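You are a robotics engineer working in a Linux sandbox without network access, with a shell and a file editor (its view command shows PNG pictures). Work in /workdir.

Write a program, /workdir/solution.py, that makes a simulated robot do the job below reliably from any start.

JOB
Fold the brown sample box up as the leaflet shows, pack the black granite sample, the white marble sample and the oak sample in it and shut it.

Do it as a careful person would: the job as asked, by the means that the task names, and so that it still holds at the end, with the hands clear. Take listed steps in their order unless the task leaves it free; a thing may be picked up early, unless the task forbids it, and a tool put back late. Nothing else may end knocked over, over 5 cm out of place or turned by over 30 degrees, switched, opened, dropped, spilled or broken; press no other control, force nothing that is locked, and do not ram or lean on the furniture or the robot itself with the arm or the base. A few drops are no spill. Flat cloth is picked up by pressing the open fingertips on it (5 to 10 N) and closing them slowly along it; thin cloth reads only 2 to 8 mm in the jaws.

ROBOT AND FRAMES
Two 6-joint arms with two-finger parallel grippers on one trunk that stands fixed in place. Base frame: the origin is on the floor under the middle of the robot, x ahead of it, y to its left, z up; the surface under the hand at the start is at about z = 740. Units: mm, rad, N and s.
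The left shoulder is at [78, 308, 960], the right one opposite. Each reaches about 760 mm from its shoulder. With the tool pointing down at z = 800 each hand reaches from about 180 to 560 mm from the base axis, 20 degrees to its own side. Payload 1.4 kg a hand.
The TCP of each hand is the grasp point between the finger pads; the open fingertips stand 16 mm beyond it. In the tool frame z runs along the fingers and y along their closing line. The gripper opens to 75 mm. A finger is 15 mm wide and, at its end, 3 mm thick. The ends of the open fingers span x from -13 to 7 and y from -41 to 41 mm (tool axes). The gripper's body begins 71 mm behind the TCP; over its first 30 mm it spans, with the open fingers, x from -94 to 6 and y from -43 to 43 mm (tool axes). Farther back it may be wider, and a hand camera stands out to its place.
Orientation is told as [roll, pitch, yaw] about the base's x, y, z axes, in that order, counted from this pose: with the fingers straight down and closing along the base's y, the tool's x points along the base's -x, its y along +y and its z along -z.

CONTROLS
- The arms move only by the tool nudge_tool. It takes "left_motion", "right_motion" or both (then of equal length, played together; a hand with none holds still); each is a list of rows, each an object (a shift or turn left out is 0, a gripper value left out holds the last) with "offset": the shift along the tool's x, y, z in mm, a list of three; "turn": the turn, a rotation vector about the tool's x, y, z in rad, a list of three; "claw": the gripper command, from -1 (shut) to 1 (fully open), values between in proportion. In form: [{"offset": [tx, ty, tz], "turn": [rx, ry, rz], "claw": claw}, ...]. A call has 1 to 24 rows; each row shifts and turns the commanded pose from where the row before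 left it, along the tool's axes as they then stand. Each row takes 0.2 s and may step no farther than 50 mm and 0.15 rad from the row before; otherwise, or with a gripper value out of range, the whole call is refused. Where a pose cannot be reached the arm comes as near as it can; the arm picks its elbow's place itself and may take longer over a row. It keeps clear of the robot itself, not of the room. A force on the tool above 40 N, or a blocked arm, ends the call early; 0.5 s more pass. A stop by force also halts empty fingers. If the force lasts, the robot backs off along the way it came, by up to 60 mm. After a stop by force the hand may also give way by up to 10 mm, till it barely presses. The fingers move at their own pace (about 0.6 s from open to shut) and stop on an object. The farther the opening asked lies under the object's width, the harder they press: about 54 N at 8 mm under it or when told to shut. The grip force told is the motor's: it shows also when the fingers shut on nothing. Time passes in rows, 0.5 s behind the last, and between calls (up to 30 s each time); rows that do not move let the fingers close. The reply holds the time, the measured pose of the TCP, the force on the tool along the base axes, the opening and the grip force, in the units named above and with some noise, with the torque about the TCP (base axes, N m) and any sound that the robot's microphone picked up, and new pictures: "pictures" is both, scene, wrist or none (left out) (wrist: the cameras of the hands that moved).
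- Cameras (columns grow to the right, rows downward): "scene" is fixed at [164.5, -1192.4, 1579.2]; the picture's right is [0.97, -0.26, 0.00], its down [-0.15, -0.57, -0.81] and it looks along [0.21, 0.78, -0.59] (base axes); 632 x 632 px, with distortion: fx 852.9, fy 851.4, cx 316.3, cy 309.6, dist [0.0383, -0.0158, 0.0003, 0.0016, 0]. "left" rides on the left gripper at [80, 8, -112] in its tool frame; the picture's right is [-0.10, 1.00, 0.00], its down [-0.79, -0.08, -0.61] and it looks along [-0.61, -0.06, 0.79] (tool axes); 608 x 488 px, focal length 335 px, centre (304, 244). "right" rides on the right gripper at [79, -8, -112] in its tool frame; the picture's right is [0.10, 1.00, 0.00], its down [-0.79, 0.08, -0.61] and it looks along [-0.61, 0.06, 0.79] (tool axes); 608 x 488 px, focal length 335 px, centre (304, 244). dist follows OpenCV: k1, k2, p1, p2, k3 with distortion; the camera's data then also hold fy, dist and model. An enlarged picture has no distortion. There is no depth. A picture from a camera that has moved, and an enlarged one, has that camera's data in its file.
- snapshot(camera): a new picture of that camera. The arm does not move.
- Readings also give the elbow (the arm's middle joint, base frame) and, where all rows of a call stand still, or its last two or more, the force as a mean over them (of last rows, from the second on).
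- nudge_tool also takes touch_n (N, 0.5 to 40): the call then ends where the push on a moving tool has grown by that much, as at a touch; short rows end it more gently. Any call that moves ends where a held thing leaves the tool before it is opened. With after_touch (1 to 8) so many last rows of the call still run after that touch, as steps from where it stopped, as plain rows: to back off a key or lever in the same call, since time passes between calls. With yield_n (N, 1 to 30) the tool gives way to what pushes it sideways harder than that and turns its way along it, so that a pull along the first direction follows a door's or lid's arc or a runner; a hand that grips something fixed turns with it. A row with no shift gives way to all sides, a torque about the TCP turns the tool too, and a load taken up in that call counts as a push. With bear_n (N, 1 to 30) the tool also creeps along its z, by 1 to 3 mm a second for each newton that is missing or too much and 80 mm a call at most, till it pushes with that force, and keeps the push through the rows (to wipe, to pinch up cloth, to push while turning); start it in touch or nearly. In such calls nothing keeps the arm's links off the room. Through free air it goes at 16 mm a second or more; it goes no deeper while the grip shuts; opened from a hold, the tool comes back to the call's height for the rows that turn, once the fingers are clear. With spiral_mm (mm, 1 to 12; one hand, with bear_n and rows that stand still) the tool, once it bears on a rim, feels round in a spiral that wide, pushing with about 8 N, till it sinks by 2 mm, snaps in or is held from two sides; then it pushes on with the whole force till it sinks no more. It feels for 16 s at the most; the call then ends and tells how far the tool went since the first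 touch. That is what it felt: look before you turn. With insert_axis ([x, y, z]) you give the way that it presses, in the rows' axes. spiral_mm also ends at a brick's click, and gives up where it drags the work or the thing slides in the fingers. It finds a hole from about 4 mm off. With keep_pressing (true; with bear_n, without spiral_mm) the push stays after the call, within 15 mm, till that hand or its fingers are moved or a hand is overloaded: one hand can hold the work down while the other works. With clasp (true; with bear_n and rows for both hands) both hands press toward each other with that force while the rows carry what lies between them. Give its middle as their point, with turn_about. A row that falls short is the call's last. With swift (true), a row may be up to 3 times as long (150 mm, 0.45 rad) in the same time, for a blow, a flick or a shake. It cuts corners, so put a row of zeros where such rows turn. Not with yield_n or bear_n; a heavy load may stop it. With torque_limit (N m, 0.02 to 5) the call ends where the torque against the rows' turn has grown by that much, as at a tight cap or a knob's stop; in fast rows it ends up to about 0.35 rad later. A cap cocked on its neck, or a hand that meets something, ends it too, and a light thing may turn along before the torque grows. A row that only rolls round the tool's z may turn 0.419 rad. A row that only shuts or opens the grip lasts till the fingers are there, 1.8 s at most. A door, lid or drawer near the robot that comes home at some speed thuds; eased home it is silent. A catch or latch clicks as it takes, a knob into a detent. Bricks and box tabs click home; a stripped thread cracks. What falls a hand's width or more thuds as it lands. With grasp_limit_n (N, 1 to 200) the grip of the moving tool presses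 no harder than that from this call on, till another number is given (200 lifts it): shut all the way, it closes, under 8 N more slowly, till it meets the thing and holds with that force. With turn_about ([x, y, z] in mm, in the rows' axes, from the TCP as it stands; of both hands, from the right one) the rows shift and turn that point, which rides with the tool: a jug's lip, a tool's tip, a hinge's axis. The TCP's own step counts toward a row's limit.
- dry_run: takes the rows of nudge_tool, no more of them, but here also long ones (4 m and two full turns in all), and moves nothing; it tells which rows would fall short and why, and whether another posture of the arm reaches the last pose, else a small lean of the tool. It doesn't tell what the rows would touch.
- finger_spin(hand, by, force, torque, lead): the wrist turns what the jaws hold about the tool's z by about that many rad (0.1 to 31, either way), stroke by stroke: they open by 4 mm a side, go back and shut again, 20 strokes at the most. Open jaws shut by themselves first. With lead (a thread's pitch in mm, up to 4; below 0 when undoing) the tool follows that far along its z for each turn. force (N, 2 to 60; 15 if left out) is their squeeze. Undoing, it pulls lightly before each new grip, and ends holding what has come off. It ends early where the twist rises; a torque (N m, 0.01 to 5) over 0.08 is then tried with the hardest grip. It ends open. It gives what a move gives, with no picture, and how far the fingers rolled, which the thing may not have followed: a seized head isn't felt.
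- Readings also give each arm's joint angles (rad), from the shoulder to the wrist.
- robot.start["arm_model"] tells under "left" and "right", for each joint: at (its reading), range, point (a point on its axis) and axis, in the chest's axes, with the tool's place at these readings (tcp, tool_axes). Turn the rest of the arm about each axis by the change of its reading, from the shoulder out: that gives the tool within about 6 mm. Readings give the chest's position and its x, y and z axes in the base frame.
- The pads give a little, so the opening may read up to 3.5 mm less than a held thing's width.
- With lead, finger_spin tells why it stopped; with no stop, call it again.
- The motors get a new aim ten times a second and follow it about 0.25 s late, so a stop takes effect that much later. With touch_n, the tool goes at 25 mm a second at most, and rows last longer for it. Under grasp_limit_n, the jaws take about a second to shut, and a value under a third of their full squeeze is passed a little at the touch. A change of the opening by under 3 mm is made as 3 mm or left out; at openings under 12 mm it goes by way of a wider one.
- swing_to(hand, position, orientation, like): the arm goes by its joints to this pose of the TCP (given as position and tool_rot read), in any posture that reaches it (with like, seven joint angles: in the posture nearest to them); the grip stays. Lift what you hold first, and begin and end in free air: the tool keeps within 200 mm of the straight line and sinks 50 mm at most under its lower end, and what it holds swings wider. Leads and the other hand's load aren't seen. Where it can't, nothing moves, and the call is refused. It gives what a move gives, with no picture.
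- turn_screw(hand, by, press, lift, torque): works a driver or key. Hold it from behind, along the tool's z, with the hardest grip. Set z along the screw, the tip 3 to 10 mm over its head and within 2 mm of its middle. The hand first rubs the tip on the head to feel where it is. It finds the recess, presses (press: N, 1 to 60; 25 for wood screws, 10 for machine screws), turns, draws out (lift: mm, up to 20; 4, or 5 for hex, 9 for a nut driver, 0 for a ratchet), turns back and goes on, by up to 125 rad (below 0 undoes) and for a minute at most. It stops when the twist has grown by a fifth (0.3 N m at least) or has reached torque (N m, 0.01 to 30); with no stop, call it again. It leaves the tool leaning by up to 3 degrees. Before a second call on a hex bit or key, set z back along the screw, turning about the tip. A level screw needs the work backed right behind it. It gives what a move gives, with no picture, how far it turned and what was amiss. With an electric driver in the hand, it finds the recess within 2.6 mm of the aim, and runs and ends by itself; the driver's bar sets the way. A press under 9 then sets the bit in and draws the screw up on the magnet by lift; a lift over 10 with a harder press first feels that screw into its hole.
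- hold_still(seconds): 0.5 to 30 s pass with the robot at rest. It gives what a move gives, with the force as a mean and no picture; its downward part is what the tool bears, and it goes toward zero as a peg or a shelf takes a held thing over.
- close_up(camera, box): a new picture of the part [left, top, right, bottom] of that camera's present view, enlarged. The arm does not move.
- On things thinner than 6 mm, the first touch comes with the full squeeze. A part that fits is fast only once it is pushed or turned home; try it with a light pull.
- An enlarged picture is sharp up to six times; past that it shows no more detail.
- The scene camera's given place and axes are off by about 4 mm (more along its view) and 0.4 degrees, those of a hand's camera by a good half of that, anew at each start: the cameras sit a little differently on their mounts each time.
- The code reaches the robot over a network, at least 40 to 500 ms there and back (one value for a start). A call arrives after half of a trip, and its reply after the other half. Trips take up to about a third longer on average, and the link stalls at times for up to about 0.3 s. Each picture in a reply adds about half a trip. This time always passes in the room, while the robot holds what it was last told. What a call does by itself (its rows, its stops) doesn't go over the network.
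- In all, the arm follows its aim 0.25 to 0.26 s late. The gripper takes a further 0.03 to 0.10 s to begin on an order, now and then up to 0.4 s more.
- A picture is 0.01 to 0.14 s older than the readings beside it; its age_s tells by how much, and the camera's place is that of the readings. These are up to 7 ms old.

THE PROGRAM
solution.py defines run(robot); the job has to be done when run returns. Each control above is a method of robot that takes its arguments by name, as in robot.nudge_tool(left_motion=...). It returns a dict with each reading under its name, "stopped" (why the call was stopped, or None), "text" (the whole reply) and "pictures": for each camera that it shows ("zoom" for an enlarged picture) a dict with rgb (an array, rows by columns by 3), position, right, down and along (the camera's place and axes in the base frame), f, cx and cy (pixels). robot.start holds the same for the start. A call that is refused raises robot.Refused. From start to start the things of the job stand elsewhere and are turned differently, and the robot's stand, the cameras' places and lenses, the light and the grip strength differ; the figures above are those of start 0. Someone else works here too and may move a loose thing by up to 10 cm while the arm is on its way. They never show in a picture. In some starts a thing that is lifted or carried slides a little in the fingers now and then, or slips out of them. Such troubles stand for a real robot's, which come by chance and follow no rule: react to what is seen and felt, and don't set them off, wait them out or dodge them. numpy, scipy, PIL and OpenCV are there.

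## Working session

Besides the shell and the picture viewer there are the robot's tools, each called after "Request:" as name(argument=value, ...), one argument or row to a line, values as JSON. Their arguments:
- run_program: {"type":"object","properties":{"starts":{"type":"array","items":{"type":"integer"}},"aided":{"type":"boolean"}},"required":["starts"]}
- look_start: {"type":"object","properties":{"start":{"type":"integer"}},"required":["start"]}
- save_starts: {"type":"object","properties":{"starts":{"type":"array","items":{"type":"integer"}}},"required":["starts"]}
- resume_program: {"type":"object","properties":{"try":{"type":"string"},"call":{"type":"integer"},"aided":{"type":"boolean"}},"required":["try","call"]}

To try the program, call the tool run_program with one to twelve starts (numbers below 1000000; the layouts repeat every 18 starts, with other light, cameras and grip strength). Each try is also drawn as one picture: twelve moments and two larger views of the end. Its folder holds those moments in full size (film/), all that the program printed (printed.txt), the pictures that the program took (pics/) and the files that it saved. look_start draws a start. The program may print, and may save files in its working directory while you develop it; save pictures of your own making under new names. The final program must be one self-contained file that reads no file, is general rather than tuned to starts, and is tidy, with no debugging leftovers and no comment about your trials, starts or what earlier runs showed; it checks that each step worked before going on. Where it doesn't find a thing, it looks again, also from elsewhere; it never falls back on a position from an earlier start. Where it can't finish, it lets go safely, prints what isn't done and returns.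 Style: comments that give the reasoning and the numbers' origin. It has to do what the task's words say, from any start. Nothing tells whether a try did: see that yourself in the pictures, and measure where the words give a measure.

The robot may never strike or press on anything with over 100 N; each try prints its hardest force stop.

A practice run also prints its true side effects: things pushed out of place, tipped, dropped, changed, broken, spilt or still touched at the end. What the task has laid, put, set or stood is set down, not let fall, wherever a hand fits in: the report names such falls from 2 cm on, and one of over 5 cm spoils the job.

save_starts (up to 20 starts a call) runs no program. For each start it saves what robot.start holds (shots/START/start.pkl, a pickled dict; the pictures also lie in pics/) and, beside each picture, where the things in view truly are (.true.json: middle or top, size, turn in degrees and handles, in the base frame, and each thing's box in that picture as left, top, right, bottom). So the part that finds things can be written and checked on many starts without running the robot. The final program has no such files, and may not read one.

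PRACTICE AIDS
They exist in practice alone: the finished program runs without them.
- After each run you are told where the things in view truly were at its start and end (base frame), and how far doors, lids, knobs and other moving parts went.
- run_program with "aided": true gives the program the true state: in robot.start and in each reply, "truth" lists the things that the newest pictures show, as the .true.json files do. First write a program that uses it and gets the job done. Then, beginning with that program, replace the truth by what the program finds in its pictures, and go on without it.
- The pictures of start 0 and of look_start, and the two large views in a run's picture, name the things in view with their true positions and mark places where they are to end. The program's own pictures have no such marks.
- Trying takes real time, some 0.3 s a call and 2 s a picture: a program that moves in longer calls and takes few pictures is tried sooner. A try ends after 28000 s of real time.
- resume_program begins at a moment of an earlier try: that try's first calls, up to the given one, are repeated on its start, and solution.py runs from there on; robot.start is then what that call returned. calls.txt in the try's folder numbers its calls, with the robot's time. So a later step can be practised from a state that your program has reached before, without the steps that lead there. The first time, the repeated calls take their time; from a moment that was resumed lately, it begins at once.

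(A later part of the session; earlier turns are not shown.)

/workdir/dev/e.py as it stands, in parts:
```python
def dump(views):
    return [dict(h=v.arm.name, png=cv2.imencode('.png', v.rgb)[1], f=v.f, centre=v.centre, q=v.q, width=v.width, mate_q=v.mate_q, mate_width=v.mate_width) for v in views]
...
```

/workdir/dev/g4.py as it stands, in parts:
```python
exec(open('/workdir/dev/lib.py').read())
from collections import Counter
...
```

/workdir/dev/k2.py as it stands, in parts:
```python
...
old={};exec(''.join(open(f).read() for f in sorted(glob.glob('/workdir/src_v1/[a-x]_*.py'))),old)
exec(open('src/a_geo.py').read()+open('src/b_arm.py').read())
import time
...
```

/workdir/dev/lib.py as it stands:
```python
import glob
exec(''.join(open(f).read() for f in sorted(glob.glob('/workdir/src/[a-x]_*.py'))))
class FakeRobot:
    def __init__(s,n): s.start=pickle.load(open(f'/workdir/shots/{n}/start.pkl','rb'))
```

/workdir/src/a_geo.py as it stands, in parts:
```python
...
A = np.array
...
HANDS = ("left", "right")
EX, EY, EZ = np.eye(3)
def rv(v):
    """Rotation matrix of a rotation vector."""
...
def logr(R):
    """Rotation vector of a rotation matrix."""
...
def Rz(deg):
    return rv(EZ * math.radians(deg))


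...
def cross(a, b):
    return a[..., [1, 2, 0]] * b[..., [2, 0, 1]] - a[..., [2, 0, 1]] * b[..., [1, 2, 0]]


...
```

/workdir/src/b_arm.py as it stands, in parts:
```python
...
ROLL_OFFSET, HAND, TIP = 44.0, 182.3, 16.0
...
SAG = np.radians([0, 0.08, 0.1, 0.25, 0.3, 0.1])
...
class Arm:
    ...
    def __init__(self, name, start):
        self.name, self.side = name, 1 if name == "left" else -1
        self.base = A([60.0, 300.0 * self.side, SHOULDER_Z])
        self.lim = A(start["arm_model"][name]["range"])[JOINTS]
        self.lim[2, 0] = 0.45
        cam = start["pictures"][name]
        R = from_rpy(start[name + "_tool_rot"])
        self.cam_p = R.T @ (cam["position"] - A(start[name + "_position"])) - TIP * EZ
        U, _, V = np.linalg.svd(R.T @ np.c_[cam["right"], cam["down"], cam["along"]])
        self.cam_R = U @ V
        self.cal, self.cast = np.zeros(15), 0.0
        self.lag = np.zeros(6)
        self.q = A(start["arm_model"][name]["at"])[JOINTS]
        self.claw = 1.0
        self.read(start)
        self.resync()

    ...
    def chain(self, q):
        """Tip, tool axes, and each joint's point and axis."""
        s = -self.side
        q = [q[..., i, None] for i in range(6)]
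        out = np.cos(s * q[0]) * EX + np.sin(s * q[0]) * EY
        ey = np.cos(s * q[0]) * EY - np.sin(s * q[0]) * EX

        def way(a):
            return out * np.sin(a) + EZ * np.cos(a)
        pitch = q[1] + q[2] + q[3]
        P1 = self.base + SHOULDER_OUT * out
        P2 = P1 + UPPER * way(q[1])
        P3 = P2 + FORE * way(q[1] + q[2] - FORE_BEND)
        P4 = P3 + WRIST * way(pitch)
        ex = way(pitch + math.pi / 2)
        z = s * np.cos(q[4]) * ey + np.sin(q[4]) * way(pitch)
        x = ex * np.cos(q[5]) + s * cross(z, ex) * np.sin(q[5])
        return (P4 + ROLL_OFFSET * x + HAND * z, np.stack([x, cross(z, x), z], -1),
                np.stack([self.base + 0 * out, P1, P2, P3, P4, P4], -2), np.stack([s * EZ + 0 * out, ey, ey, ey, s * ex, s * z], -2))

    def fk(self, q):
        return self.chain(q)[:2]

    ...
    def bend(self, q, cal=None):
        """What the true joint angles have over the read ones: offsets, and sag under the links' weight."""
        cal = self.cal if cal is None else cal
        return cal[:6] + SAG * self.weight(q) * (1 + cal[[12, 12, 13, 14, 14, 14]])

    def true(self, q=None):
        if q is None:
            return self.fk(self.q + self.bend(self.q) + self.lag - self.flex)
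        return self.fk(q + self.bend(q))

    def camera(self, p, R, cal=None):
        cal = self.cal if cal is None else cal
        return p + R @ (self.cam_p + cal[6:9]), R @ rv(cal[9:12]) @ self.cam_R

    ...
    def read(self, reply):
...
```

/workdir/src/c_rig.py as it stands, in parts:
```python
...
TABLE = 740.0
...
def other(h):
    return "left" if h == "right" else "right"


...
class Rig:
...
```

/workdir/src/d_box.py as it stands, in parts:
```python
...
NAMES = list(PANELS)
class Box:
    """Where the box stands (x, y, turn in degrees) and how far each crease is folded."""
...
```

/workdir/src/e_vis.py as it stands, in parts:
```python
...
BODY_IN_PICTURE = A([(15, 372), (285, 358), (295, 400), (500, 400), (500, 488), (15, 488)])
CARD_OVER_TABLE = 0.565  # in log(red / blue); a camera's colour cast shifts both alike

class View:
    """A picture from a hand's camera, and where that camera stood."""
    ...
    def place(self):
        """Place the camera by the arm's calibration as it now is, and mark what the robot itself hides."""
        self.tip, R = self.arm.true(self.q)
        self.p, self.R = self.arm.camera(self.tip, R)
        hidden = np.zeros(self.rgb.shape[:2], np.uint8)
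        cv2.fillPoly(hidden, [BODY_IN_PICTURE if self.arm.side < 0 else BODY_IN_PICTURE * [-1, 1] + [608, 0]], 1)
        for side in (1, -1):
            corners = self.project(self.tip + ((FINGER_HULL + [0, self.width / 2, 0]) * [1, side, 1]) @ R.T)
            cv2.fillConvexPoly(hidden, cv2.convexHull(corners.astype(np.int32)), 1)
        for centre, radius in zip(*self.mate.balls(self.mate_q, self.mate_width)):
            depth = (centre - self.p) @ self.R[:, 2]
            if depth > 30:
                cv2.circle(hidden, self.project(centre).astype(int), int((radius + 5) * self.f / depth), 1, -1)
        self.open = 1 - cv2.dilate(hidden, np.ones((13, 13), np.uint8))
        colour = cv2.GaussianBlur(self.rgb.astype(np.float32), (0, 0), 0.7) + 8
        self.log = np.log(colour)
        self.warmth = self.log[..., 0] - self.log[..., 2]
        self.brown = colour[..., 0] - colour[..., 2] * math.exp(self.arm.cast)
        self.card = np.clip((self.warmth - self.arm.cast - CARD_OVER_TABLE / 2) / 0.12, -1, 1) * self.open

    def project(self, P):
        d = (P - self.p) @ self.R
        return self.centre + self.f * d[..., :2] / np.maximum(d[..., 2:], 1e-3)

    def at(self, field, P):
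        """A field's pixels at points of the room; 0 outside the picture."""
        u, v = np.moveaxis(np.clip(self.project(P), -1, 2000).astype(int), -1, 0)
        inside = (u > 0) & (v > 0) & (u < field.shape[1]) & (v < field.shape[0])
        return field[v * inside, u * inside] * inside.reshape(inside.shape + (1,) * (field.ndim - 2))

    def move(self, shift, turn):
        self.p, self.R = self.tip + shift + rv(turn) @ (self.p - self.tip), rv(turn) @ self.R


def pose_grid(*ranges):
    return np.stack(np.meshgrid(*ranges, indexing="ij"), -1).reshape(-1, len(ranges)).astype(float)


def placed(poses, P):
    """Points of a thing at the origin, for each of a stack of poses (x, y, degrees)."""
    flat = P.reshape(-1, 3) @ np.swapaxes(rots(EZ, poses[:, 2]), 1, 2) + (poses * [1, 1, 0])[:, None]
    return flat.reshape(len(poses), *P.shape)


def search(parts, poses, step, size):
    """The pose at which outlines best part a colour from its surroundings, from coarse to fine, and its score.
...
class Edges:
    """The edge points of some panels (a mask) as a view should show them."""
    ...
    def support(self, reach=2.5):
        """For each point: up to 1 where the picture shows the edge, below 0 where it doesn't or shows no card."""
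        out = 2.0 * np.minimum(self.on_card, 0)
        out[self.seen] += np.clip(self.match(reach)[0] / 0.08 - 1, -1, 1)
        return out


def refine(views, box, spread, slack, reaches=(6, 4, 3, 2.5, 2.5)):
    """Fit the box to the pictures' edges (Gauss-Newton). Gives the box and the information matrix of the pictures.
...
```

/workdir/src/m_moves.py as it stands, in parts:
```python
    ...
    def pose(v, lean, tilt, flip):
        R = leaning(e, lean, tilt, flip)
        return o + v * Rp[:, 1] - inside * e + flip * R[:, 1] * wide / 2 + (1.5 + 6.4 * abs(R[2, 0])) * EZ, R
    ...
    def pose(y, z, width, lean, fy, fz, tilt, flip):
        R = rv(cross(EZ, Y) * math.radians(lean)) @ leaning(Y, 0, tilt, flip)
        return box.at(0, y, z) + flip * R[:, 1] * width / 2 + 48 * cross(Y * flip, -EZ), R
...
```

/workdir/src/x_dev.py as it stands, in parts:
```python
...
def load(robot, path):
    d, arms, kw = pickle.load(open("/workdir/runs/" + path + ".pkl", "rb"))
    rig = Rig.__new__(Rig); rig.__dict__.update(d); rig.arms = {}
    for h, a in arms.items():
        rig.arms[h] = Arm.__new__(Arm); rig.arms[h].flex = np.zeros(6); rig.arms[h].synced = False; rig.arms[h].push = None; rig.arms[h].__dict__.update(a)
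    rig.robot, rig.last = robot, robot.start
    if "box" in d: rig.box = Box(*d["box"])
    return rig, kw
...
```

```bash
cd /workdir && cat >> dev/lib.py <<'E'
import json,time
def make_views(rig,raw):
    out=[]
    for d in raw:
        v=View.__new__(View); v.__dict__.update(d); v.rgb=cv2.imdecode(d['png'],1); v.arm,v.mate=rig.arms[d['h']],rig.arms[other(d['h'])]; v.place(); out.append(v)
    return out
def start_truth(n): return {t['name']:t for m in (n%18,n%18+18) for f in glob.glob(f'/workdir/shots/{m}/pics/*.true.json') for t in json.load(open(f))['things']}
def overlay(v,box):
    im=v.rgb.copy(); im[v.open==0]=im[v.open==0]//2+A([0,0,60],np.uint8)
    e=Edges(v,box); s=e.support()
    for uv,k,ok,b in zip(e.uv,s,e.seen,e.backed):
        if (ok or k<0) and np.abs(uv).max()<2000: cv2.circle(im,((uv-.5)*8).astype(int),12,((0,0,255) if b else (0,255,0)) if k>0 else (255,0,0),-1,cv2.LINE_AA,3)
    return im
def sheet(ims,cols=4,w=400,name='/workdir/dev/a.png'):
    ims=[cv2.resize(i,(w,w*i.shape[0]//i.shape[1]),interpolation=cv2.INTER_AREA) for i in ims]
    while len(ims)%cols: ims.append(ims[0]*0)
    cv2.imwrite(name,np.vstack([np.hstack(ims[i:i+cols]) for i in range(0,len(ims),cols)])[...,::-1])
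E
cat >> src/f_survey.py <<'E'


def colour_cast(views):
    """The table's warmth in one camera: the lower of two peaks that lie as far apart as table and card do."""
    warmth = np.concatenate([v.warmth[(v.open > 0) & (v.log[..., 1] > math.log(90))] for v in views])
    count = cv2.GaussianBlur(np.histogram(warmth, 200, (-0.5, 1.5))[0].astype(float), (1, 0), 0, sigmaY=3)[:, 0]
    apart = round(100 * CARD_OVER_TABLE)
    return (count[:-apart] * count[apart:]).argmax() / 100 - 0.495


def fingertips(views):
    """Where the open fingers' tips are (tool axes) and where they show: the fingers are what never looks brown."""
    brown, view, found = np.max([v.brown for v in views], axis=0), views[0], []
    R = view.arm.true(view.q)[1]
    for side in (1, -1):
        tip = A([4.8, side * (view.width / 2 + 1.5), 0])
        u, v = view.project(view.tip + R @ tip).astype(int)
        window = brown[v - 25:v + 30, u - 40:u + 40]
        if np.median(window) > 40:
            finger = window < 0.55 * np.median(window)
            labels = cv2.connectedComponents(finger.astype(np.uint8))[1]
            rows, columns = np.nonzero(labels == np.bincount(labels[finger], minlength=1).argmax())
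            if rows.min() > 0:
                found.append((tip, A([u - 39.5 + columns[rows < rows.min() + 3].mean(), v - 25 + rows.min()])))
    return found


FLAT = np.r_[np.full(3, 1e-3), np.full(len(NAMES), 1e-3)]


def outline_parts(views, box, panels=np.full(len(NAMES), True)):
    """The box's outline against the table, in its own frame, for search()."""
    parts = []
    for view in views:
        e = Edges(view, box, panels)
        parts.append((view, view.card, (e.P[~e.backed] - box.o) @ box.R + TABLE * EZ, e.N[~e.backed] @ box.R))
    return parts


def find_blank(views):
    poses = pose_grid(range(150, 701, 30), range(-500, 501, 30), range(-180, 180, 10))
    return search(outline_parts(views, Box([400, 0, 0])), poses, 28, 200)


def locate_camera(view, box):
    """Move a view's camera to where the flat blank puts it. Gives the information matrix, or None if the fit is poor."""
    poses = box.pose + pose_grid(range(-48, 49, 12), range(-48, 49, 12), range(-9, 10, 3))
    seen = Box(search(outline_parts([view], box), poses, 12, 200)[0])
    turn = math.radians(box.pose[2] - seen.pose[2]) * EZ
    view.move(box.o + rv(turn) @ (view.tip - seen.o) - view.tip, turn)
    H = refine([view], box, FLAT, [np.r_[15, 15, 15, 0.05, 0.05, 0.05]], (20, 14, 10, 7, 5, 3, 2.5, 2.5))[1]
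    e = Edges(view, box)
    hits = e.support(1.5)[e.seen & ~e.backed] > 0
    return H[-6:, -6:] if hits.sum() > 50 and hits.mean() > 0.7 else None


CAL_SIGMA = np.r_[np.radians([0.7, 1, 1, 2.2, 2, 2]), 2.3, 2.3, 2.3, np.radians([0.25] * 3), 0.5, 0.7, 0.7]


def calibrate(rig, views, box):
    """Fit both arms' joint offsets, sag and camera mounts, and the blank's pose, to where the blank puts the cameras."""
    tips = {h: fingertips([v for v in views if v.arm.name == h]) for h in HANDS}
    shots = []
    for view in views:
        H = locate_camera(view, box)
        if H is not None:
            scatter = np.linalg.inv(H + 1e-6 * np.eye(6)) + np.diag([0.6] * 3 + [0.002] * 3) ** 2
            shots.append((view, np.linalg.cholesky(np.linalg.inv(scatter)).T))

    def misfit(x):
        cal, turn = dict(zip(HANDS, x[:30].reshape(2, 15))), Rz(x[32])
        out = []
        for view, weight in shots:
            arm = view.arm
            p, R = arm.camera(*arm.fk(view.q + arm.bend(view.q, cal[arm.name])), cal[arm.name])
            p, R = (p - box.o - [*x[30:32], 0]) @ turn + box.o, turn.T @ R @ view.R.T
            out.append(weight @ np.r_[p + R @ (view.tip - view.p) - view.tip, logr(R)])
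        for h in HANDS:
            p, R = rig.arms[h].camera(np.zeros(3), np.eye(3), cal[h])
            for tip, pixel in tips[h]:
                d = (tip - p) @ R
                out.append((views[0].centre + views[0].f * d[:2] / d[2] - pixel) / 1.2)
        return np.concatenate(out + [x[:30] / np.tile(CAL_SIGMA, 2), x[30:] / 50])
    fit = least_squares(misfit, np.zeros(33), loss="soft_l1", f_scale=2.0, x_scale=np.r_[CAL_SIGMA, CAL_SIGMA, 1, 1, 1], ftol=1e-4)
    rig.arms["left"].cal, rig.arms["right"].cal = fit.x[:30].reshape(2, 15)
    for view in views:
        view.place()
    print(len(shots), fit.fun[:6*len(shots)].reshape(-1,6).std(0), np.abs(fit.fun[:6*len(shots)]).max().round(1), fit.fun[6*len(shots):-33])
    return Box(box.pose + fit.x[30:])
E
cat > dev/s1.py <<'E'
exec(open('/workdir/dev/lib.py').read())
import sys
for f in sorted(glob.glob('/workdir/runs/06[57]*/views.pkl')):
    n=int(f.split('start')[1].split('/')[0]); raw,pose=pickle.load(open(f,'rb'))
    rig=Rig(FakeRobot(n)); views=make_views(rig,raw); t=time.time()
    high=views[:4]+views[10:14]
    for h in HANDS: rig.arms[h].cast=colour_cast([v for v in high if v.arm.name==h])
    for v in views: v.place()
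    p,s=find_blank(high); print(n,[(round(rig.arms[h].cast,2),round(colour_cast([v for v in views if v.arm.name==h]),2)) for h in HANDS],p-pose,round(s),round(time.time()-t,1))
    box=calibrate(rig,views,Box(p)); print('  ',box.pose-pose,round(time.time()-t,1))
    pickle.dump(({h:(a.cal,a.cast) for h,a in rig.arms.items()},box.pose),open(f.replace('views','cal'),'wb'))
sheet([overlay(v,box) for v in views],5,320)
E
python3 dev/s1.py
```

```text
32 [(np.float64(-0.03), np.float64(-0.04)), (np.float64(-0.03), np.float64(-0.03))] [ -48.  -130.5  182. ] 451 1.5
3 [0.  1.1 1.3 0.3 4.6 2.2] 7.9 [ 0.4  0.7 -0.2 -0.2 -0.7  0.1  0.5  0. ]
   [ -42.4 -115.9  180.3] 2.9
35 [(np.float64(-0.04), np.float64(-0.05)), (np.float64(-0.01), np.float64(-0.01))] [ -25.5 -142.5 -183. ] 391 1.4
3 [0.9 0.4 9.2 6.3 6.4 3.3] 13.4 [ 0.3  0.5 -0.3 -0.3  0.2 -0.   0.3  0.2]
   [  35.1 -143.2 -177.9] 2.9
18 [(np.float64(0.07), np.float64(0.07)), (np.float64(0.1), np.float64(0.1))] [-16.5   4.   -0. ] 327 1.4
17 [1.4 1.3 1.1 1.1 1.1 0.8] 3.6 [-1.3 -0.4  1.2 -0.5 -0.3 -0.1  0.9 -0.3]
   [3.6 0.8 0.2] 4.0
21 [(np.float64(0.01), np.float64(-0.01)), (np.float64(-0.04), np.float64(-0.03))] [-24.   10.5  -0. ] 533 1.4
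17 [6.2 3.3 4.2 1.  0.9 0.9] 25.7 [-1.3  0.1  0.8  0.4 -1.8 -0.1  1.   0.4]
   [6.2 1.9 0.9] 4.1
23 [(np.float64(0.05), np.float64(0.04)), (np.float64(0.05), np.float64(0.05))] [ -4. -28.   0.] 364 1.3
14 [2.1 1.7 0.9 2.5 1.8 2.1] 9.1 [-0.9  0.3  0.9 -0.1 -0.4 -0.4  1.5  0.8]
   [-6.1  6.5  1.6] 3.6
26 [(np.float64(0.03), np.float64(0.03)), (np.float64(0.05), np.float64(0.05))] [-17.   -9.5  -2. ] 461 1.4
13 [1.5 1.5 0.9 1.  1.4 1.4] 4.5 [-0.1  0.2  3.1  0.4 -0.7  0.4  0.6  0.7]
   [-3.8  4.4  0.5] 3.9
```

View /workdir/dev/a.png

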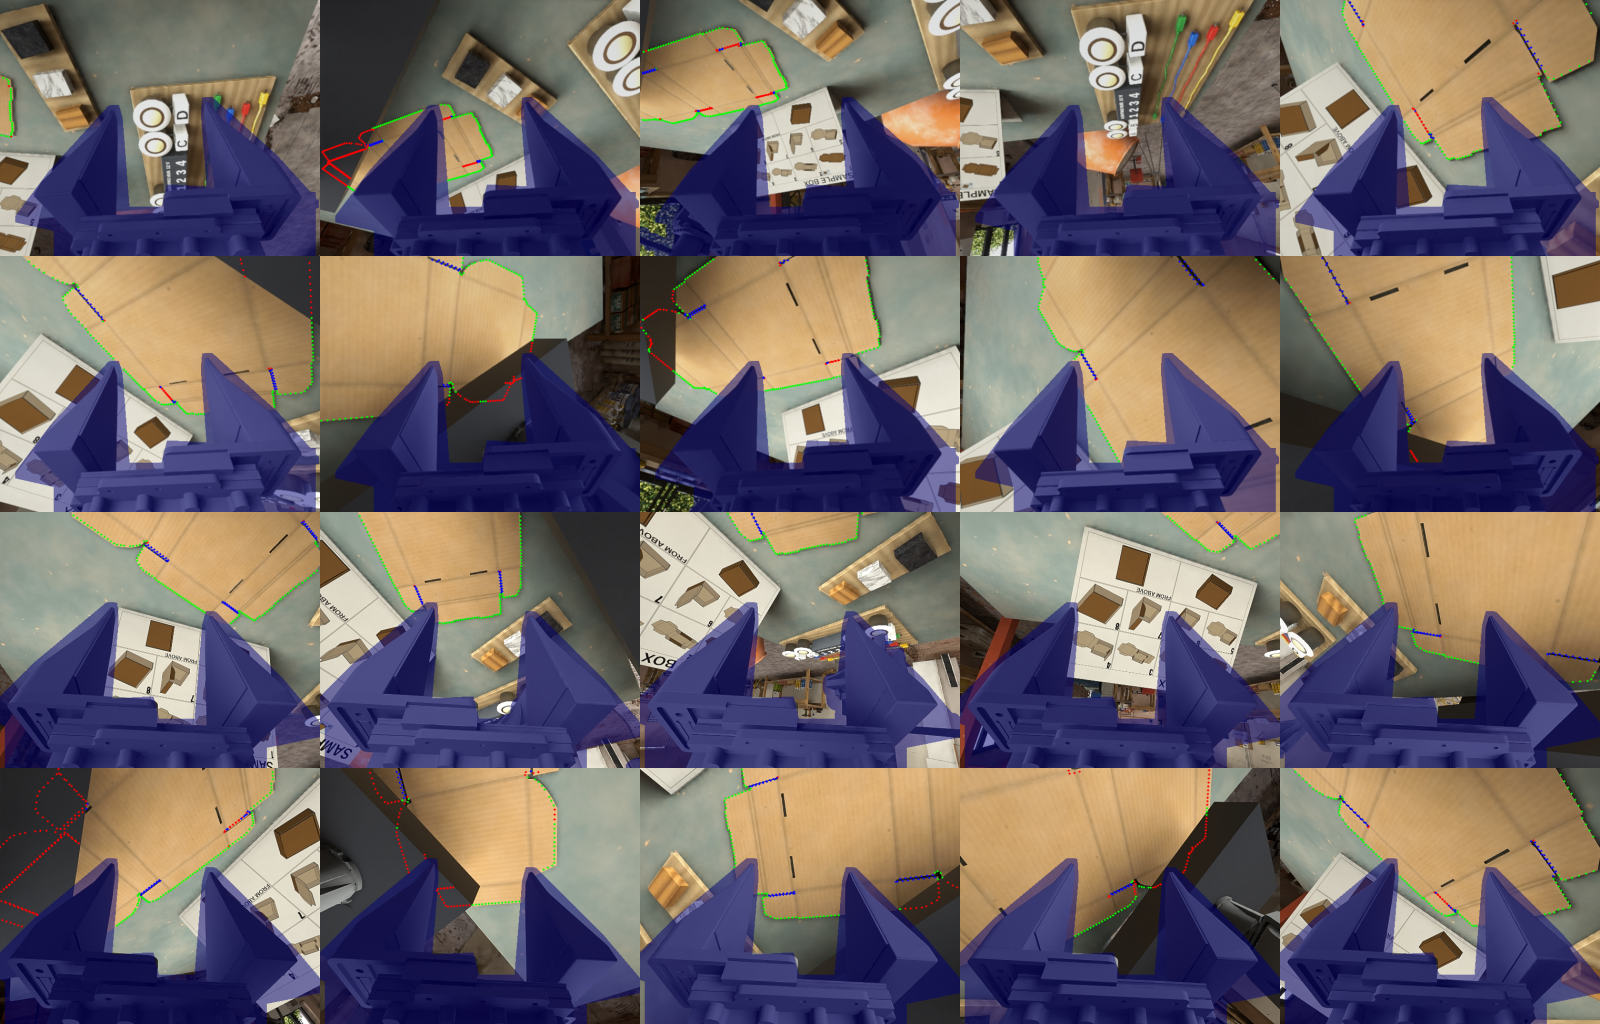

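```bash
cd /workdir && python3 - <<'E'
p='src/e_vis.py'; s=open(p).read()
s=s.replace('''        self.open = 1 - cv2.dilate''','''        ahead = PLATE_POINTS[(PLATE_POINTS - self.p) @ self.R[:, 2] > 10]
        if len(ahead):
            cv2.fillConvexPoly(hidden, cv2.convexHull(self.project(ahead).astype(np.int32)), 1)
        self.open = 1 - cv2.dilate''')
a=s.index('def pose_grid'); b=s.index('def placed')
g=s[a:b]; s=s[:a]+s[b:]
open('src/a_geo.py','a').write('\n\n'+g.rstrip()+'\n')
s=s.replace('CARD_OVER_TABLE = ','PLATE_POINTS = pose_grid(range(-148, 153, 20), range(-400, 401, 20), (800, 850))\nCARD_OVER_TABLE = ')
open(p,'w').write(s)
p='src/f_survey.py'; s=open(p).read()
a=s.index('def find_blank'); b=s.index('CAL_SIGMA =')
s=s[:a]+'''def locate_camera(view, box, rough):
    """Move a view's camera to where the flat blank puts it. Gives how many edge points fit (0 if too few) and the information matrix."""
    if rough:
        poses = box.pose + pose_grid(range(-48, 49, 12), range(-48, 49, 12), range(-9, 10, 3))
        seen = Box(search(outline_parts([view], box), poses, 12, 200)[0])
        turn = math.radians(box.pose[2] - seen.pose[2]) * EZ
        view.move(box.o + rv(turn) @ (view.tip - seen.o) - view.tip, turn)
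        refine([view], box, FLAT, [np.r_[15, 15, 15, 0.05, 0.05, 0.05]], (20, 14, 10))
    H = refine([view], box, FLAT, [np.r_[8, 8, 8, 0.03, 0.03, 0.03]], (7, 5, 3, 2.5, 2.5))[1]
    e = Edges(view, box)
    hits = e.support(1.5)[e.seen & ~e.backed] > 0
    return hits.sum() * (hits.sum() > (70 if rough else 40) and hits.mean() > 0.8), H[-6:, -6:]


def find_blank(views):
    """The blank's pose. From afar it looks much the same end for end, so both ways round are fitted closely."""
    parts = outline_parts(views, Box([400, 0, 0]))
    first = search(parts, pose_grid(range(150, 701, 30), range(-500, 501, 30), range(-180, 180, 10)), 28, 200)[0]
    reverse = np.r_[Box(first).at(0, -135)[:2], first[2] - 180 * np.sign(first[2] + 1e-3)]
    second = search(parts, reverse + pose_grid(range(-60, 61, 15), range(-60, 61, 15), range(-10, 11, 5)), 14, 200)[0]
    fits = []
    for pose in (first, second):
        fits.append(sum(locate_camera(view, Box(pose), True)[0] for view in views))
        for view in views:
            view.place()
    print(fits)
    return Box((first, second)[np.argmax(fits)]) if max(fits) else None


'''+s[b:]
s=s.replace("def calibrate(rig, views, box):","def calibrate(rig, views, box, rough):").replace('''        H = locate_camera(view, box)
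        if H is not None:
''','''        fitting, H = locate_camera(view, box, rough)
        if fitting:
''').replace('np.zeros(33), loss="soft_l1"','np.r_[rig.arms["left"].cal, rig.arms["right"].cal, 0, 0, 0], loss="soft_l1"')
open(p,'w').write(s)
p='dev/s1.py'; s=open(p).read()
s=s.replace("p,s=find_blank(high); print(n,[(round(rig.arms[h].cast,2),round(colour_cast([v for v in views if v.arm.name==h]),2)) for h in HANDS],p-pose,round(s),","box=find_blank(high); print(n,box.pose-pose,")
s=s.replace("box=calibrate(rig,views,Box(p));","box=calibrate(rig,views,box,True); box=calibrate(rig,views,box,False);")
open(p,'w').write(s)
E
python3 dev/s1.py
```

```text
[np.int64(0), np.int64(1092)]
32 [-17.6   5.9  -1. ] 2.5
19 [1.4 1.  1.2 1.  1.3 0.9] 3.5 [ 0.  -0.2  1.5 -0.8 -0.3 -0.8  2.4 -0.3]
20 [1.4 0.9 1.3 0.8 1.2 0.6] 3.3 [-0.  -0.4  1.5 -1.  -0.3 -0.8  2.5 -0.3]
   [-4.8 -7.  -1. ] 6.3
[np.int64(0), np.int64(1005)]
35 [-45.2  -8.   -0. ] 2.3
15 [1.1 1.5 1.1 1.3 1.5 1.1] 4.4 [-0.4 -0.4  0.9 -1.1 -1.  -0.7  0.7 -0.3]
19 [1.1 1.6 1.  1.3 1.3 1. ] 3.3 [-0.7 -0.1  1.9 -0.9 -1.  -0.9  0.7 -0.5]
   [ 0.4 -1.2  0.2] 6.1
[np.int64(833), np.int64(0)]
18 [-16.5   4.   -0. ] 2.3
15 [1.2 1.2 0.9 1.1 0.9 1. ] 3.5 [-1.1 -0.2  1.1 -0.3 -0.4 -0.2  1.  -0.3]
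19 [1.3 1.3 1.2 1.1 1.1 0.8] 3.9 [-1.5 -0.7  1.2 -0.8 -0.5  0.3  1.2  0.3]
   [3.9 1.3 0.2] 5.9
[np.int64(830), np.int64(0)]
21 [-24.   10.5  -0. ] 2.3
14 [0.8 1.  0.8 0.6 0.9 0.8] 2.3 [-1.4  0.1  0.8  0.4 -2.4  0.   1.4  0.4]
19 [0.7 1.2 1.  1.  1.  0.8] 3.6 [-1.4  0.2  0.7  0.5 -2.3 -0.4  1.7  0. ]
   [5.6 1.5 0.9] 5.7
[np.int64(514), np.int64(0)]
23 [ -4. -28.   0.] 2.5
13 [1.3 0.6 1.  0.6 1.1 0.9] 3.7 [-0.4  0.1  1.5 -0.1 -0.5 -0.2  1.1  1.1]
18 [1.6 1.  1.4 0.9 0.9 0.9] 4.2 [-0.9  0.3  1.2 -0.1 -0.7 -0.8  1.4  0.5]
   [-6.9  6.4  1.7] 5.7
[np.int64(476), np.int64(0)]
26 [-17.   -9.5  -2. ] 2.4
10 [1.7 1.5 0.9 1.1 1.1 0.9] 3.7 [-0.  -0.6  1.6 -0.4 -0.9  0.5  1.1  0.8]
18 [1.7 1.9 1.  1.1 0.8 0.8] 4.7 [ 0.5 -0.   3.6  0.3 -0.2  0.4  2.1  0.9]
   [-3.5  1.8  0.3] 5.4
```

View /workdir/dev/a.png

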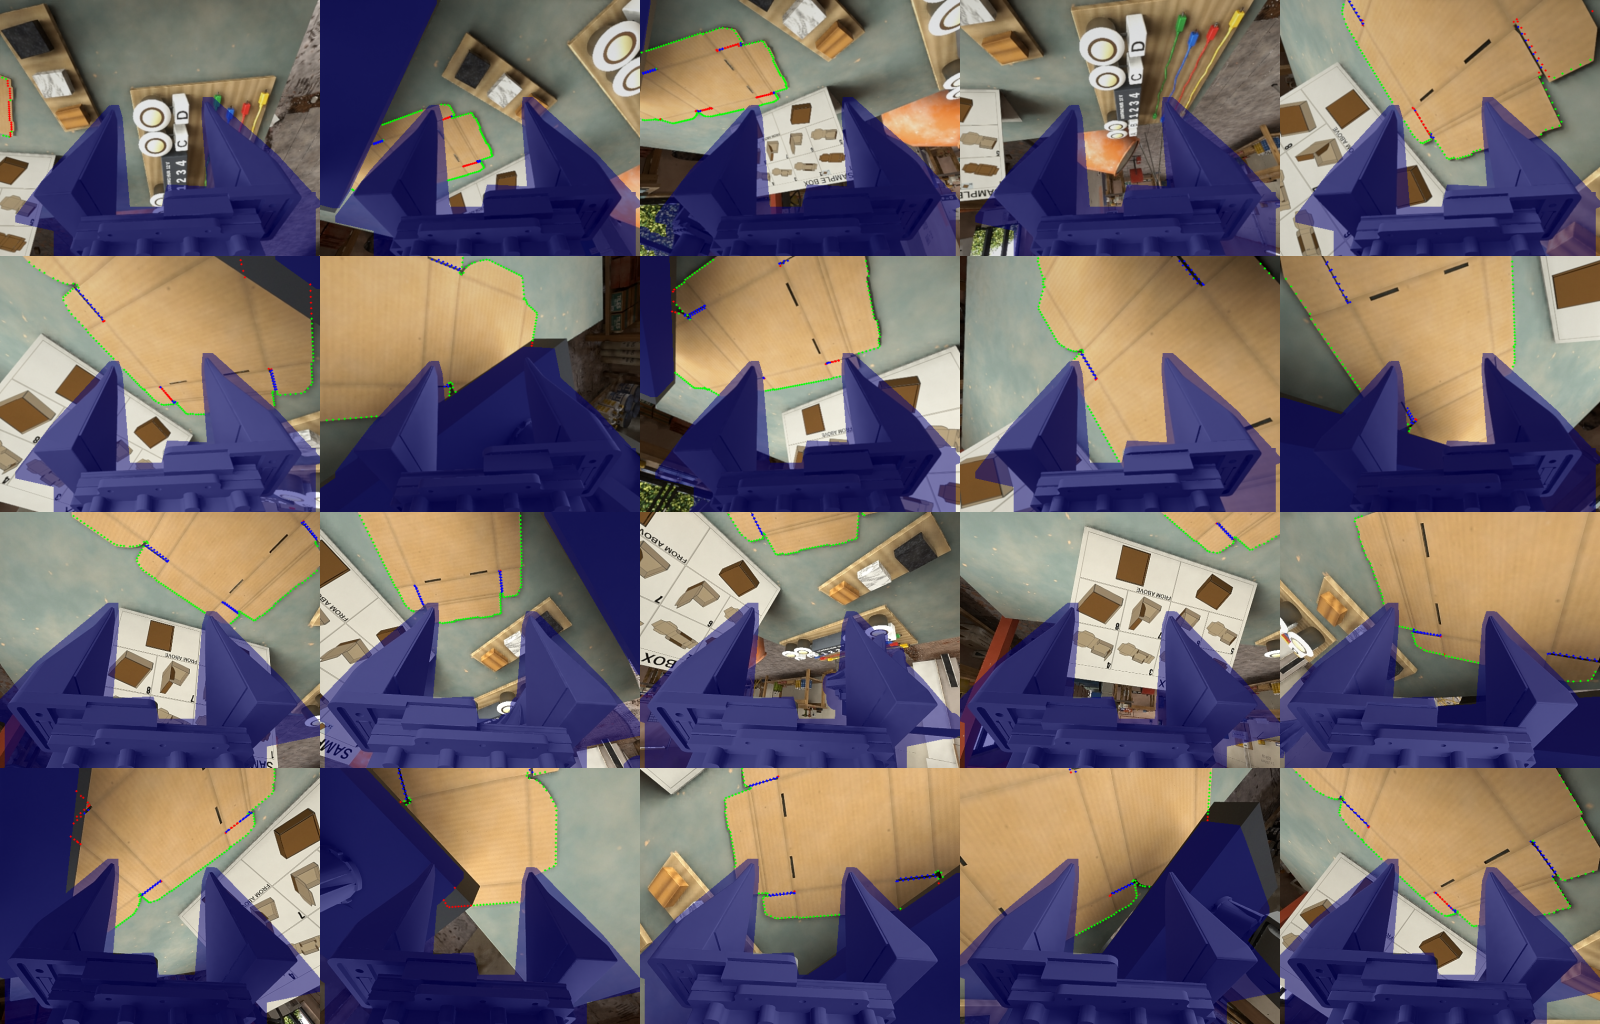

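```bash
cd /workdir && sed -i 's/pose_grid(range(-148, 153, 20), range(-400, 401, 20), (800, 850))/pose_grid(range(-156, 165, 20), range(-420, 421, 20), (800, 850))/' src/e_vis.py && sed -i 's/view.width \/ 2 + 1.5), 0\]/view.width \/ 2 + 2), 0]/' src/f_survey.py && cat > dev/s2.py <<'E'
exec(open('/workdir/dev/lib.py').read())
D=[]
for f in sorted(glob.glob('/workdir/runs/06[57]*/views.pkl')):
    n=int(f.split('start')[1].split('/')[0]); raw,pose=pickle.load(open(f,'rb')); cal,p=pickle.load(open(f.replace('views','cal'),'rb'))
    rig=Rig(FakeRobot(n))
    for h in HANDS: rig.arms[h].cal,rig.arms[h].cast=cal[h]
    views=make_views(rig,raw); box=Box(p); rows=[]
    for v in views:
        k,H=locate_camera(v,box,False)
        if not k: continue
        arm=v.arm; C=np.linalg.inv(H+1e-6*np.eye(6))
        def res(cal,dq=0,base=np.zeros(6)):
            p,R=arm.camera(*arm.fk(v.q+dq+arm.bend(v.q,cal)),cal)
            p=arm.base+rv(base[3:])@(p-arm.base)+base[:3]; R=rv(base[3:])@R@v.R.T
            return np.r_[p+R@(v.tip-v.p)-v.tip,logr(R)]
        r=res(arm.cal); Jc=A([(res(arm.cal+d)-r)/.1 for d in np.diag(CAL_SIGMA*.1)]).T
        Jq=A([(res(arm.cal,d)-r)/1e-3 for d in np.eye(6)*1e-3]).T
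        Jb=A([(res(arm.cal,0,d)-r)/1e-3 for d in np.eye(6)*1e-3]).T
        Jx=np.zeros((6,3)); Jx[0,0]=Jx[1,1]=30; Jx[:3,2]=cross(EZ,v.tip-box.o)*.1; Jx[5,2]=.1
        rows.append(dict(h=HANDS.index(arm.name),r=r-Jc@(arm.cal/CAL_SIGMA),Jc=Jc,Jq=Jq,Jb=Jb,Jx=Jx,C=C,q=v.q,tau=arm.weight(v.q)))
    D.append(rows)
def ll(th,show=False):
    s=np.exp(th); tot=0; E=[]
    for rows in D:
        n=len(rows); F=[]; N=np.zeros((6*n,6*n))
        for i,d in enumerate(rows):
            f=np.c_[d['Jc'],d['Jb']*np.repeat(s[:2],3),d['Jq']*np.sin(d['q'])*s[2],d['Jq']*np.cos(d['q'])*s[2],d['Jq']*np.sin(2*d['q'])*s[3],d['Jq']*np.cos(2*d['q'])*s[3],d['Jq']*d['tau']*SAG*s[4]]
            F.append(np.c_[f*(d['h']==0),f*(d['h']==1),d['Jx']])
            N[6*i:6*i+6,6*i:6*i+6]=d['C']*s[5]**2+d['Jq']*s[8:14]**2@d['Jq'].T+np.diag(np.repeat(s[6:8],3)**2)
        F=np.vstack(F); r=np.concatenate([d['r'] for d in rows]); K=F@F.T+N; Ki=np.linalg.inv(K); a=Ki@r
        tot+=r@a/2+np.linalg.slogdet(K)[1]/2
        E+=[np.linalg.solve(Ki[6*i:6*i+6,6*i:6*i+6],a[6*i:6*i+6]) for i in range(n)]
    if show: print(round(tot),np.array2string(s,precision=4),'LOO median abs',np.median(np.abs(E),0)*[1,1,1,570,570,570])
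    return tot
from scipy.optimize import minimize
ll(np.log([1e-6]*5+[1,.6,.002]+[1e-6]*6),True)
r=minimize(ll,np.log([1,.003,.005,.002,.3,.5,.3,.001]+[.002]*6),method='L-BFGS-B',options=dict(maxiter=25,eps=1e-3)); ll(r.x,True)
E
time python3 dev/s2.py
```

```text
-983 [0.    0.    0.    0.    0.    1.    0.6   0.002 0.    0.    0.    0.    0.    0.   ] LOO median abs [1.3 1.  1.1 2.  2.9 1.2]
-1172 [2.6749 0.0082 0.0001 0.     0.0267 0.8074 0.5669 0.0017 0.0008 0.0001 0.     0.0001 0.0011 0.0001] LOO median abs [0.9 1.  1.  1.7 2.1 1.2]
real	0m8.689s
user	0m12.859s
sys	0m0.256s
```

```bash
cd /workdir && python3 - <<'E'
p='src/b_arm.py'; s=open(p).read()
s=s.replace("np.zeros(15), 0.0","np.zeros(21), 0.0")
s=s.replace('''    def true(self, q=None):
        if q is None:
            return self.fk(self.q + self.bend(self.q) + self.lag - self.flex)
        return self.fk(q + self.bend(q))
''','''    def true(self, q=None, cal=None):
        """The pose that the fingertips truly have at these readings, or now."""
        q = self.q + self.lag - self.flex if q is None else q
        cal = self.cal if cal is None else cal
        p, R = self.fk(q + self.bend(q, cal))
        stand = rv(cal[18:])
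        return self.base + cal[15:18] + (p - self.base) @ stand.T, stand @ R
''')
s=s.replace('''        s = -self.side
        x, z = R[..., 0], R[..., 2]
        w = p - ROLL_OFFSET * x - HAND * z - self.base
''','''        s, stand = -self.side, rv(self.cal[18:])
        x, z = R[..., 0] @ stand, R[..., 2] @ stand
        w = (p - self.base - self.cal[15:18]) @ stand - ROLL_OFFSET * x - HAND * z
''')
open(p,'w').write(s)
p='src/f_survey.py'; s=open(p).read()
s=s.replace("0.5, 0.7, 0.7]","0.5, 0.7, 0.7, 2.7, 2.7, 2.7, np.radians([0.45] * 3)]")
s=s.replace("x[:30].reshape(2, 15))), Rz(x[32])","x[:-3].reshape(2, -1))), Rz(x[-1])").replace("arm.fk(view.q + arm.bend(view.q, cal[arm.name]))","arm.true(view.q, cal[arm.name])")
s=s.replace("x[30:32]","x[-3:-1]").replace("x[:30].reshape(2, 15)","x[:-3].reshape(2, -1)").replace("x[:30]","x[:-3]").replace("x[30:]","x[-3:]")
open(p,'w').write(s)
E
python3 dev/s1.py | grep -v int64 | awk 'NR%4==3||NR%4==0'; cat >> dev/lib.py <<'E'
def surveys():
    for f in sorted(glob.glob('/workdir/runs/06[57]*/views.pkl')):
        n=int(f.split('start')[1].split('/')[0]); raw,pose=pickle.load(open(f,'rb')); cal,p=pickle.load(open(f.replace('views','cal'),'rb'))
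        rig=Rig(FakeRobot(n))
        for h in HANDS: rig.arms[h].cal,rig.arms[h].cast=cal[h]
        yield n,rig,make_views(rig,raw),Box(p)
E
cat > dev/s3.py <<'E'
exec(open('/workdir/dev/lib.py').read())
G=pose_grid(range(900,0,-4),range(700,-800,-4),[TABLE]).reshape(225,375,3)
ims=[]
for n,rig,views,box in surveys():
    col=A([v.at(v.rgb,G) for v in views]).astype(float); op=A([v.at(v.open,G) for v in views])
    col[op==0]=np.nan; im=np.nan_to_num(np.nanmedian(col,0)).astype(np.uint8)
    tab=0
    for h in HANDS:
        vs=[v for v in views if v.arm.name==h]
        g=[cv2.GaussianBlur(v.log@np.float32([-1,2,-1]),(0,0),2) for v in vs]
        g0=np.median(np.concatenate([x[v.card>.9] for x,v in zip(g,vs)]))
        print(n,h,round(g0,2),np.percentile(np.concatenate([x[(np.abs(v.warmth-v.arm.cast)<.15)&(v.open>0)] for x,v in zip(g,vs)])-g0,[5,15,30,50,90])*100)
        tab=tab+sum(v.at(((x>g0-.07)&(np.abs(v.warmth-v.arm.cast)<.25))*v.open,G).astype(float) for x,v in zip(g,vs))
    ims+=[im,np.dstack([(tab>0)*128,tab/np.maximum(op.sum(0),1)*255,(op.sum(0)==0)*255]).astype(np.uint8)]
sheet(ims,4,400)
E
python3 dev/s3.py 2>&1 | grep -v -i warn
```

```text
20 [0.6 0.7 1.  0.7 1.  0.6] 2.2 [ 0.7  0.   0.  -0.6  0.4 -0.1  0.7  0.1  0.5 -0.1 -0.5 -0.2 -0.2  0.6 -0.3  0.4  0.1  0.2 -0.1  0.3]
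   [-4.1 -4.2 -0.6] 7.3
19 [0.7 1.1 0.6 0.7 1.2 1. ] 2.9 [ 0.4  0.4  0.2 -0.3  0.  -0.3 -0.3 -0.   0.2  0.2  0.8 -0.8  0.4  2.   0.1  0.4 -0.6 -0.3  0.2  0.1]
   [ 2.1 -2.2  0.2] 7.9
19 [0.7 0.7 0.6 0.7 0.8 0.6] 2.1 [-0.4  0.  -0.3  0.2  0.2  0.2  0.4  0.1 -0.2  0.6 -0.2 -0.9 -0.3  0.6 -0.7  0.2 -0.2 -0.1 -0.  -0.4]
   [ 4.6 -0.4  0.1] 7.5
19 [0.7 1.  0.8 0.7 0.9 0.7] 3.1 [-0.7 -0.1 -0.   0.3 -0.5 -0.4  0.5 -0.2 -0.9 -0.3 -0.1 -0.4 -0.6 -0.1 -1.4  0.4  0.6 -0.6 -1.2 -0.5]
   [6.7 1.1 0.7] 7.8
18 [0.7 0.6 0.7 0.5 0.6 0.7] 1.7 [ 0.1  0.1  0.  -0.1  0.4 -0.3  0.2  0.7 -0.7 -0.1  0.2  1.5  0.5  2.3 -0.9  0.5  0.  -0.1 -1.  -0.2]
   [-6.6  4.6  1.6] 7.1
18 [0.8 0.9 0.6 0.8 0.6 0.7] 1.9 [-0.5  0.   0.9  0.   0.   0.2  0.8  0.5  0.5  0.8 -0.5  0.4  1.7 -1.3  0.3  0.5  0.3 -0.3 -0.5  0.1]
   [-0.9  3.3  0.6] 6.3
  col[op==0]=np.nan; im=np.nan_to_num(np.nanmedian(col,0)).astype(np.uint8)
32 left 0.1 [-16.5 -11.2  -3.5  -1.1   1.3]
32 right 0.1 [-16.8 -15.   -9.1  -1.8   1. ]
35 left 0.15 [-23.  -15.1 -13.6  -8.2  -5.9]
35 right 0.08 [-17.7 -13.5 -10.6  -3.6  -0.9]
18 left 0.17 [-20.3 -12.7  -5.5  -2.9  -0.6]
18 right 0.17 [-21.5 -17.7 -11.   -3.4  -0.7]
21 left 0.09 [-15.3  -9.4  -6.7  -1.7   0.8]
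21 right 0.11 [-14.9  -9.7  -5.2  -1.9   0.3]
23 left 0.13 [-16.1 -10.8  -3.3  -1.9   0.4]
23 right 0.15 [-13.4 -11.1  -9.9  -2.7  -0.1]
26 left 0.16 [-15.3 -11.1  -6.8  -2.7  -0.4]
26 right 0.16 [-13.1 -10.3  -9.3  -2.7  -0.4]
```

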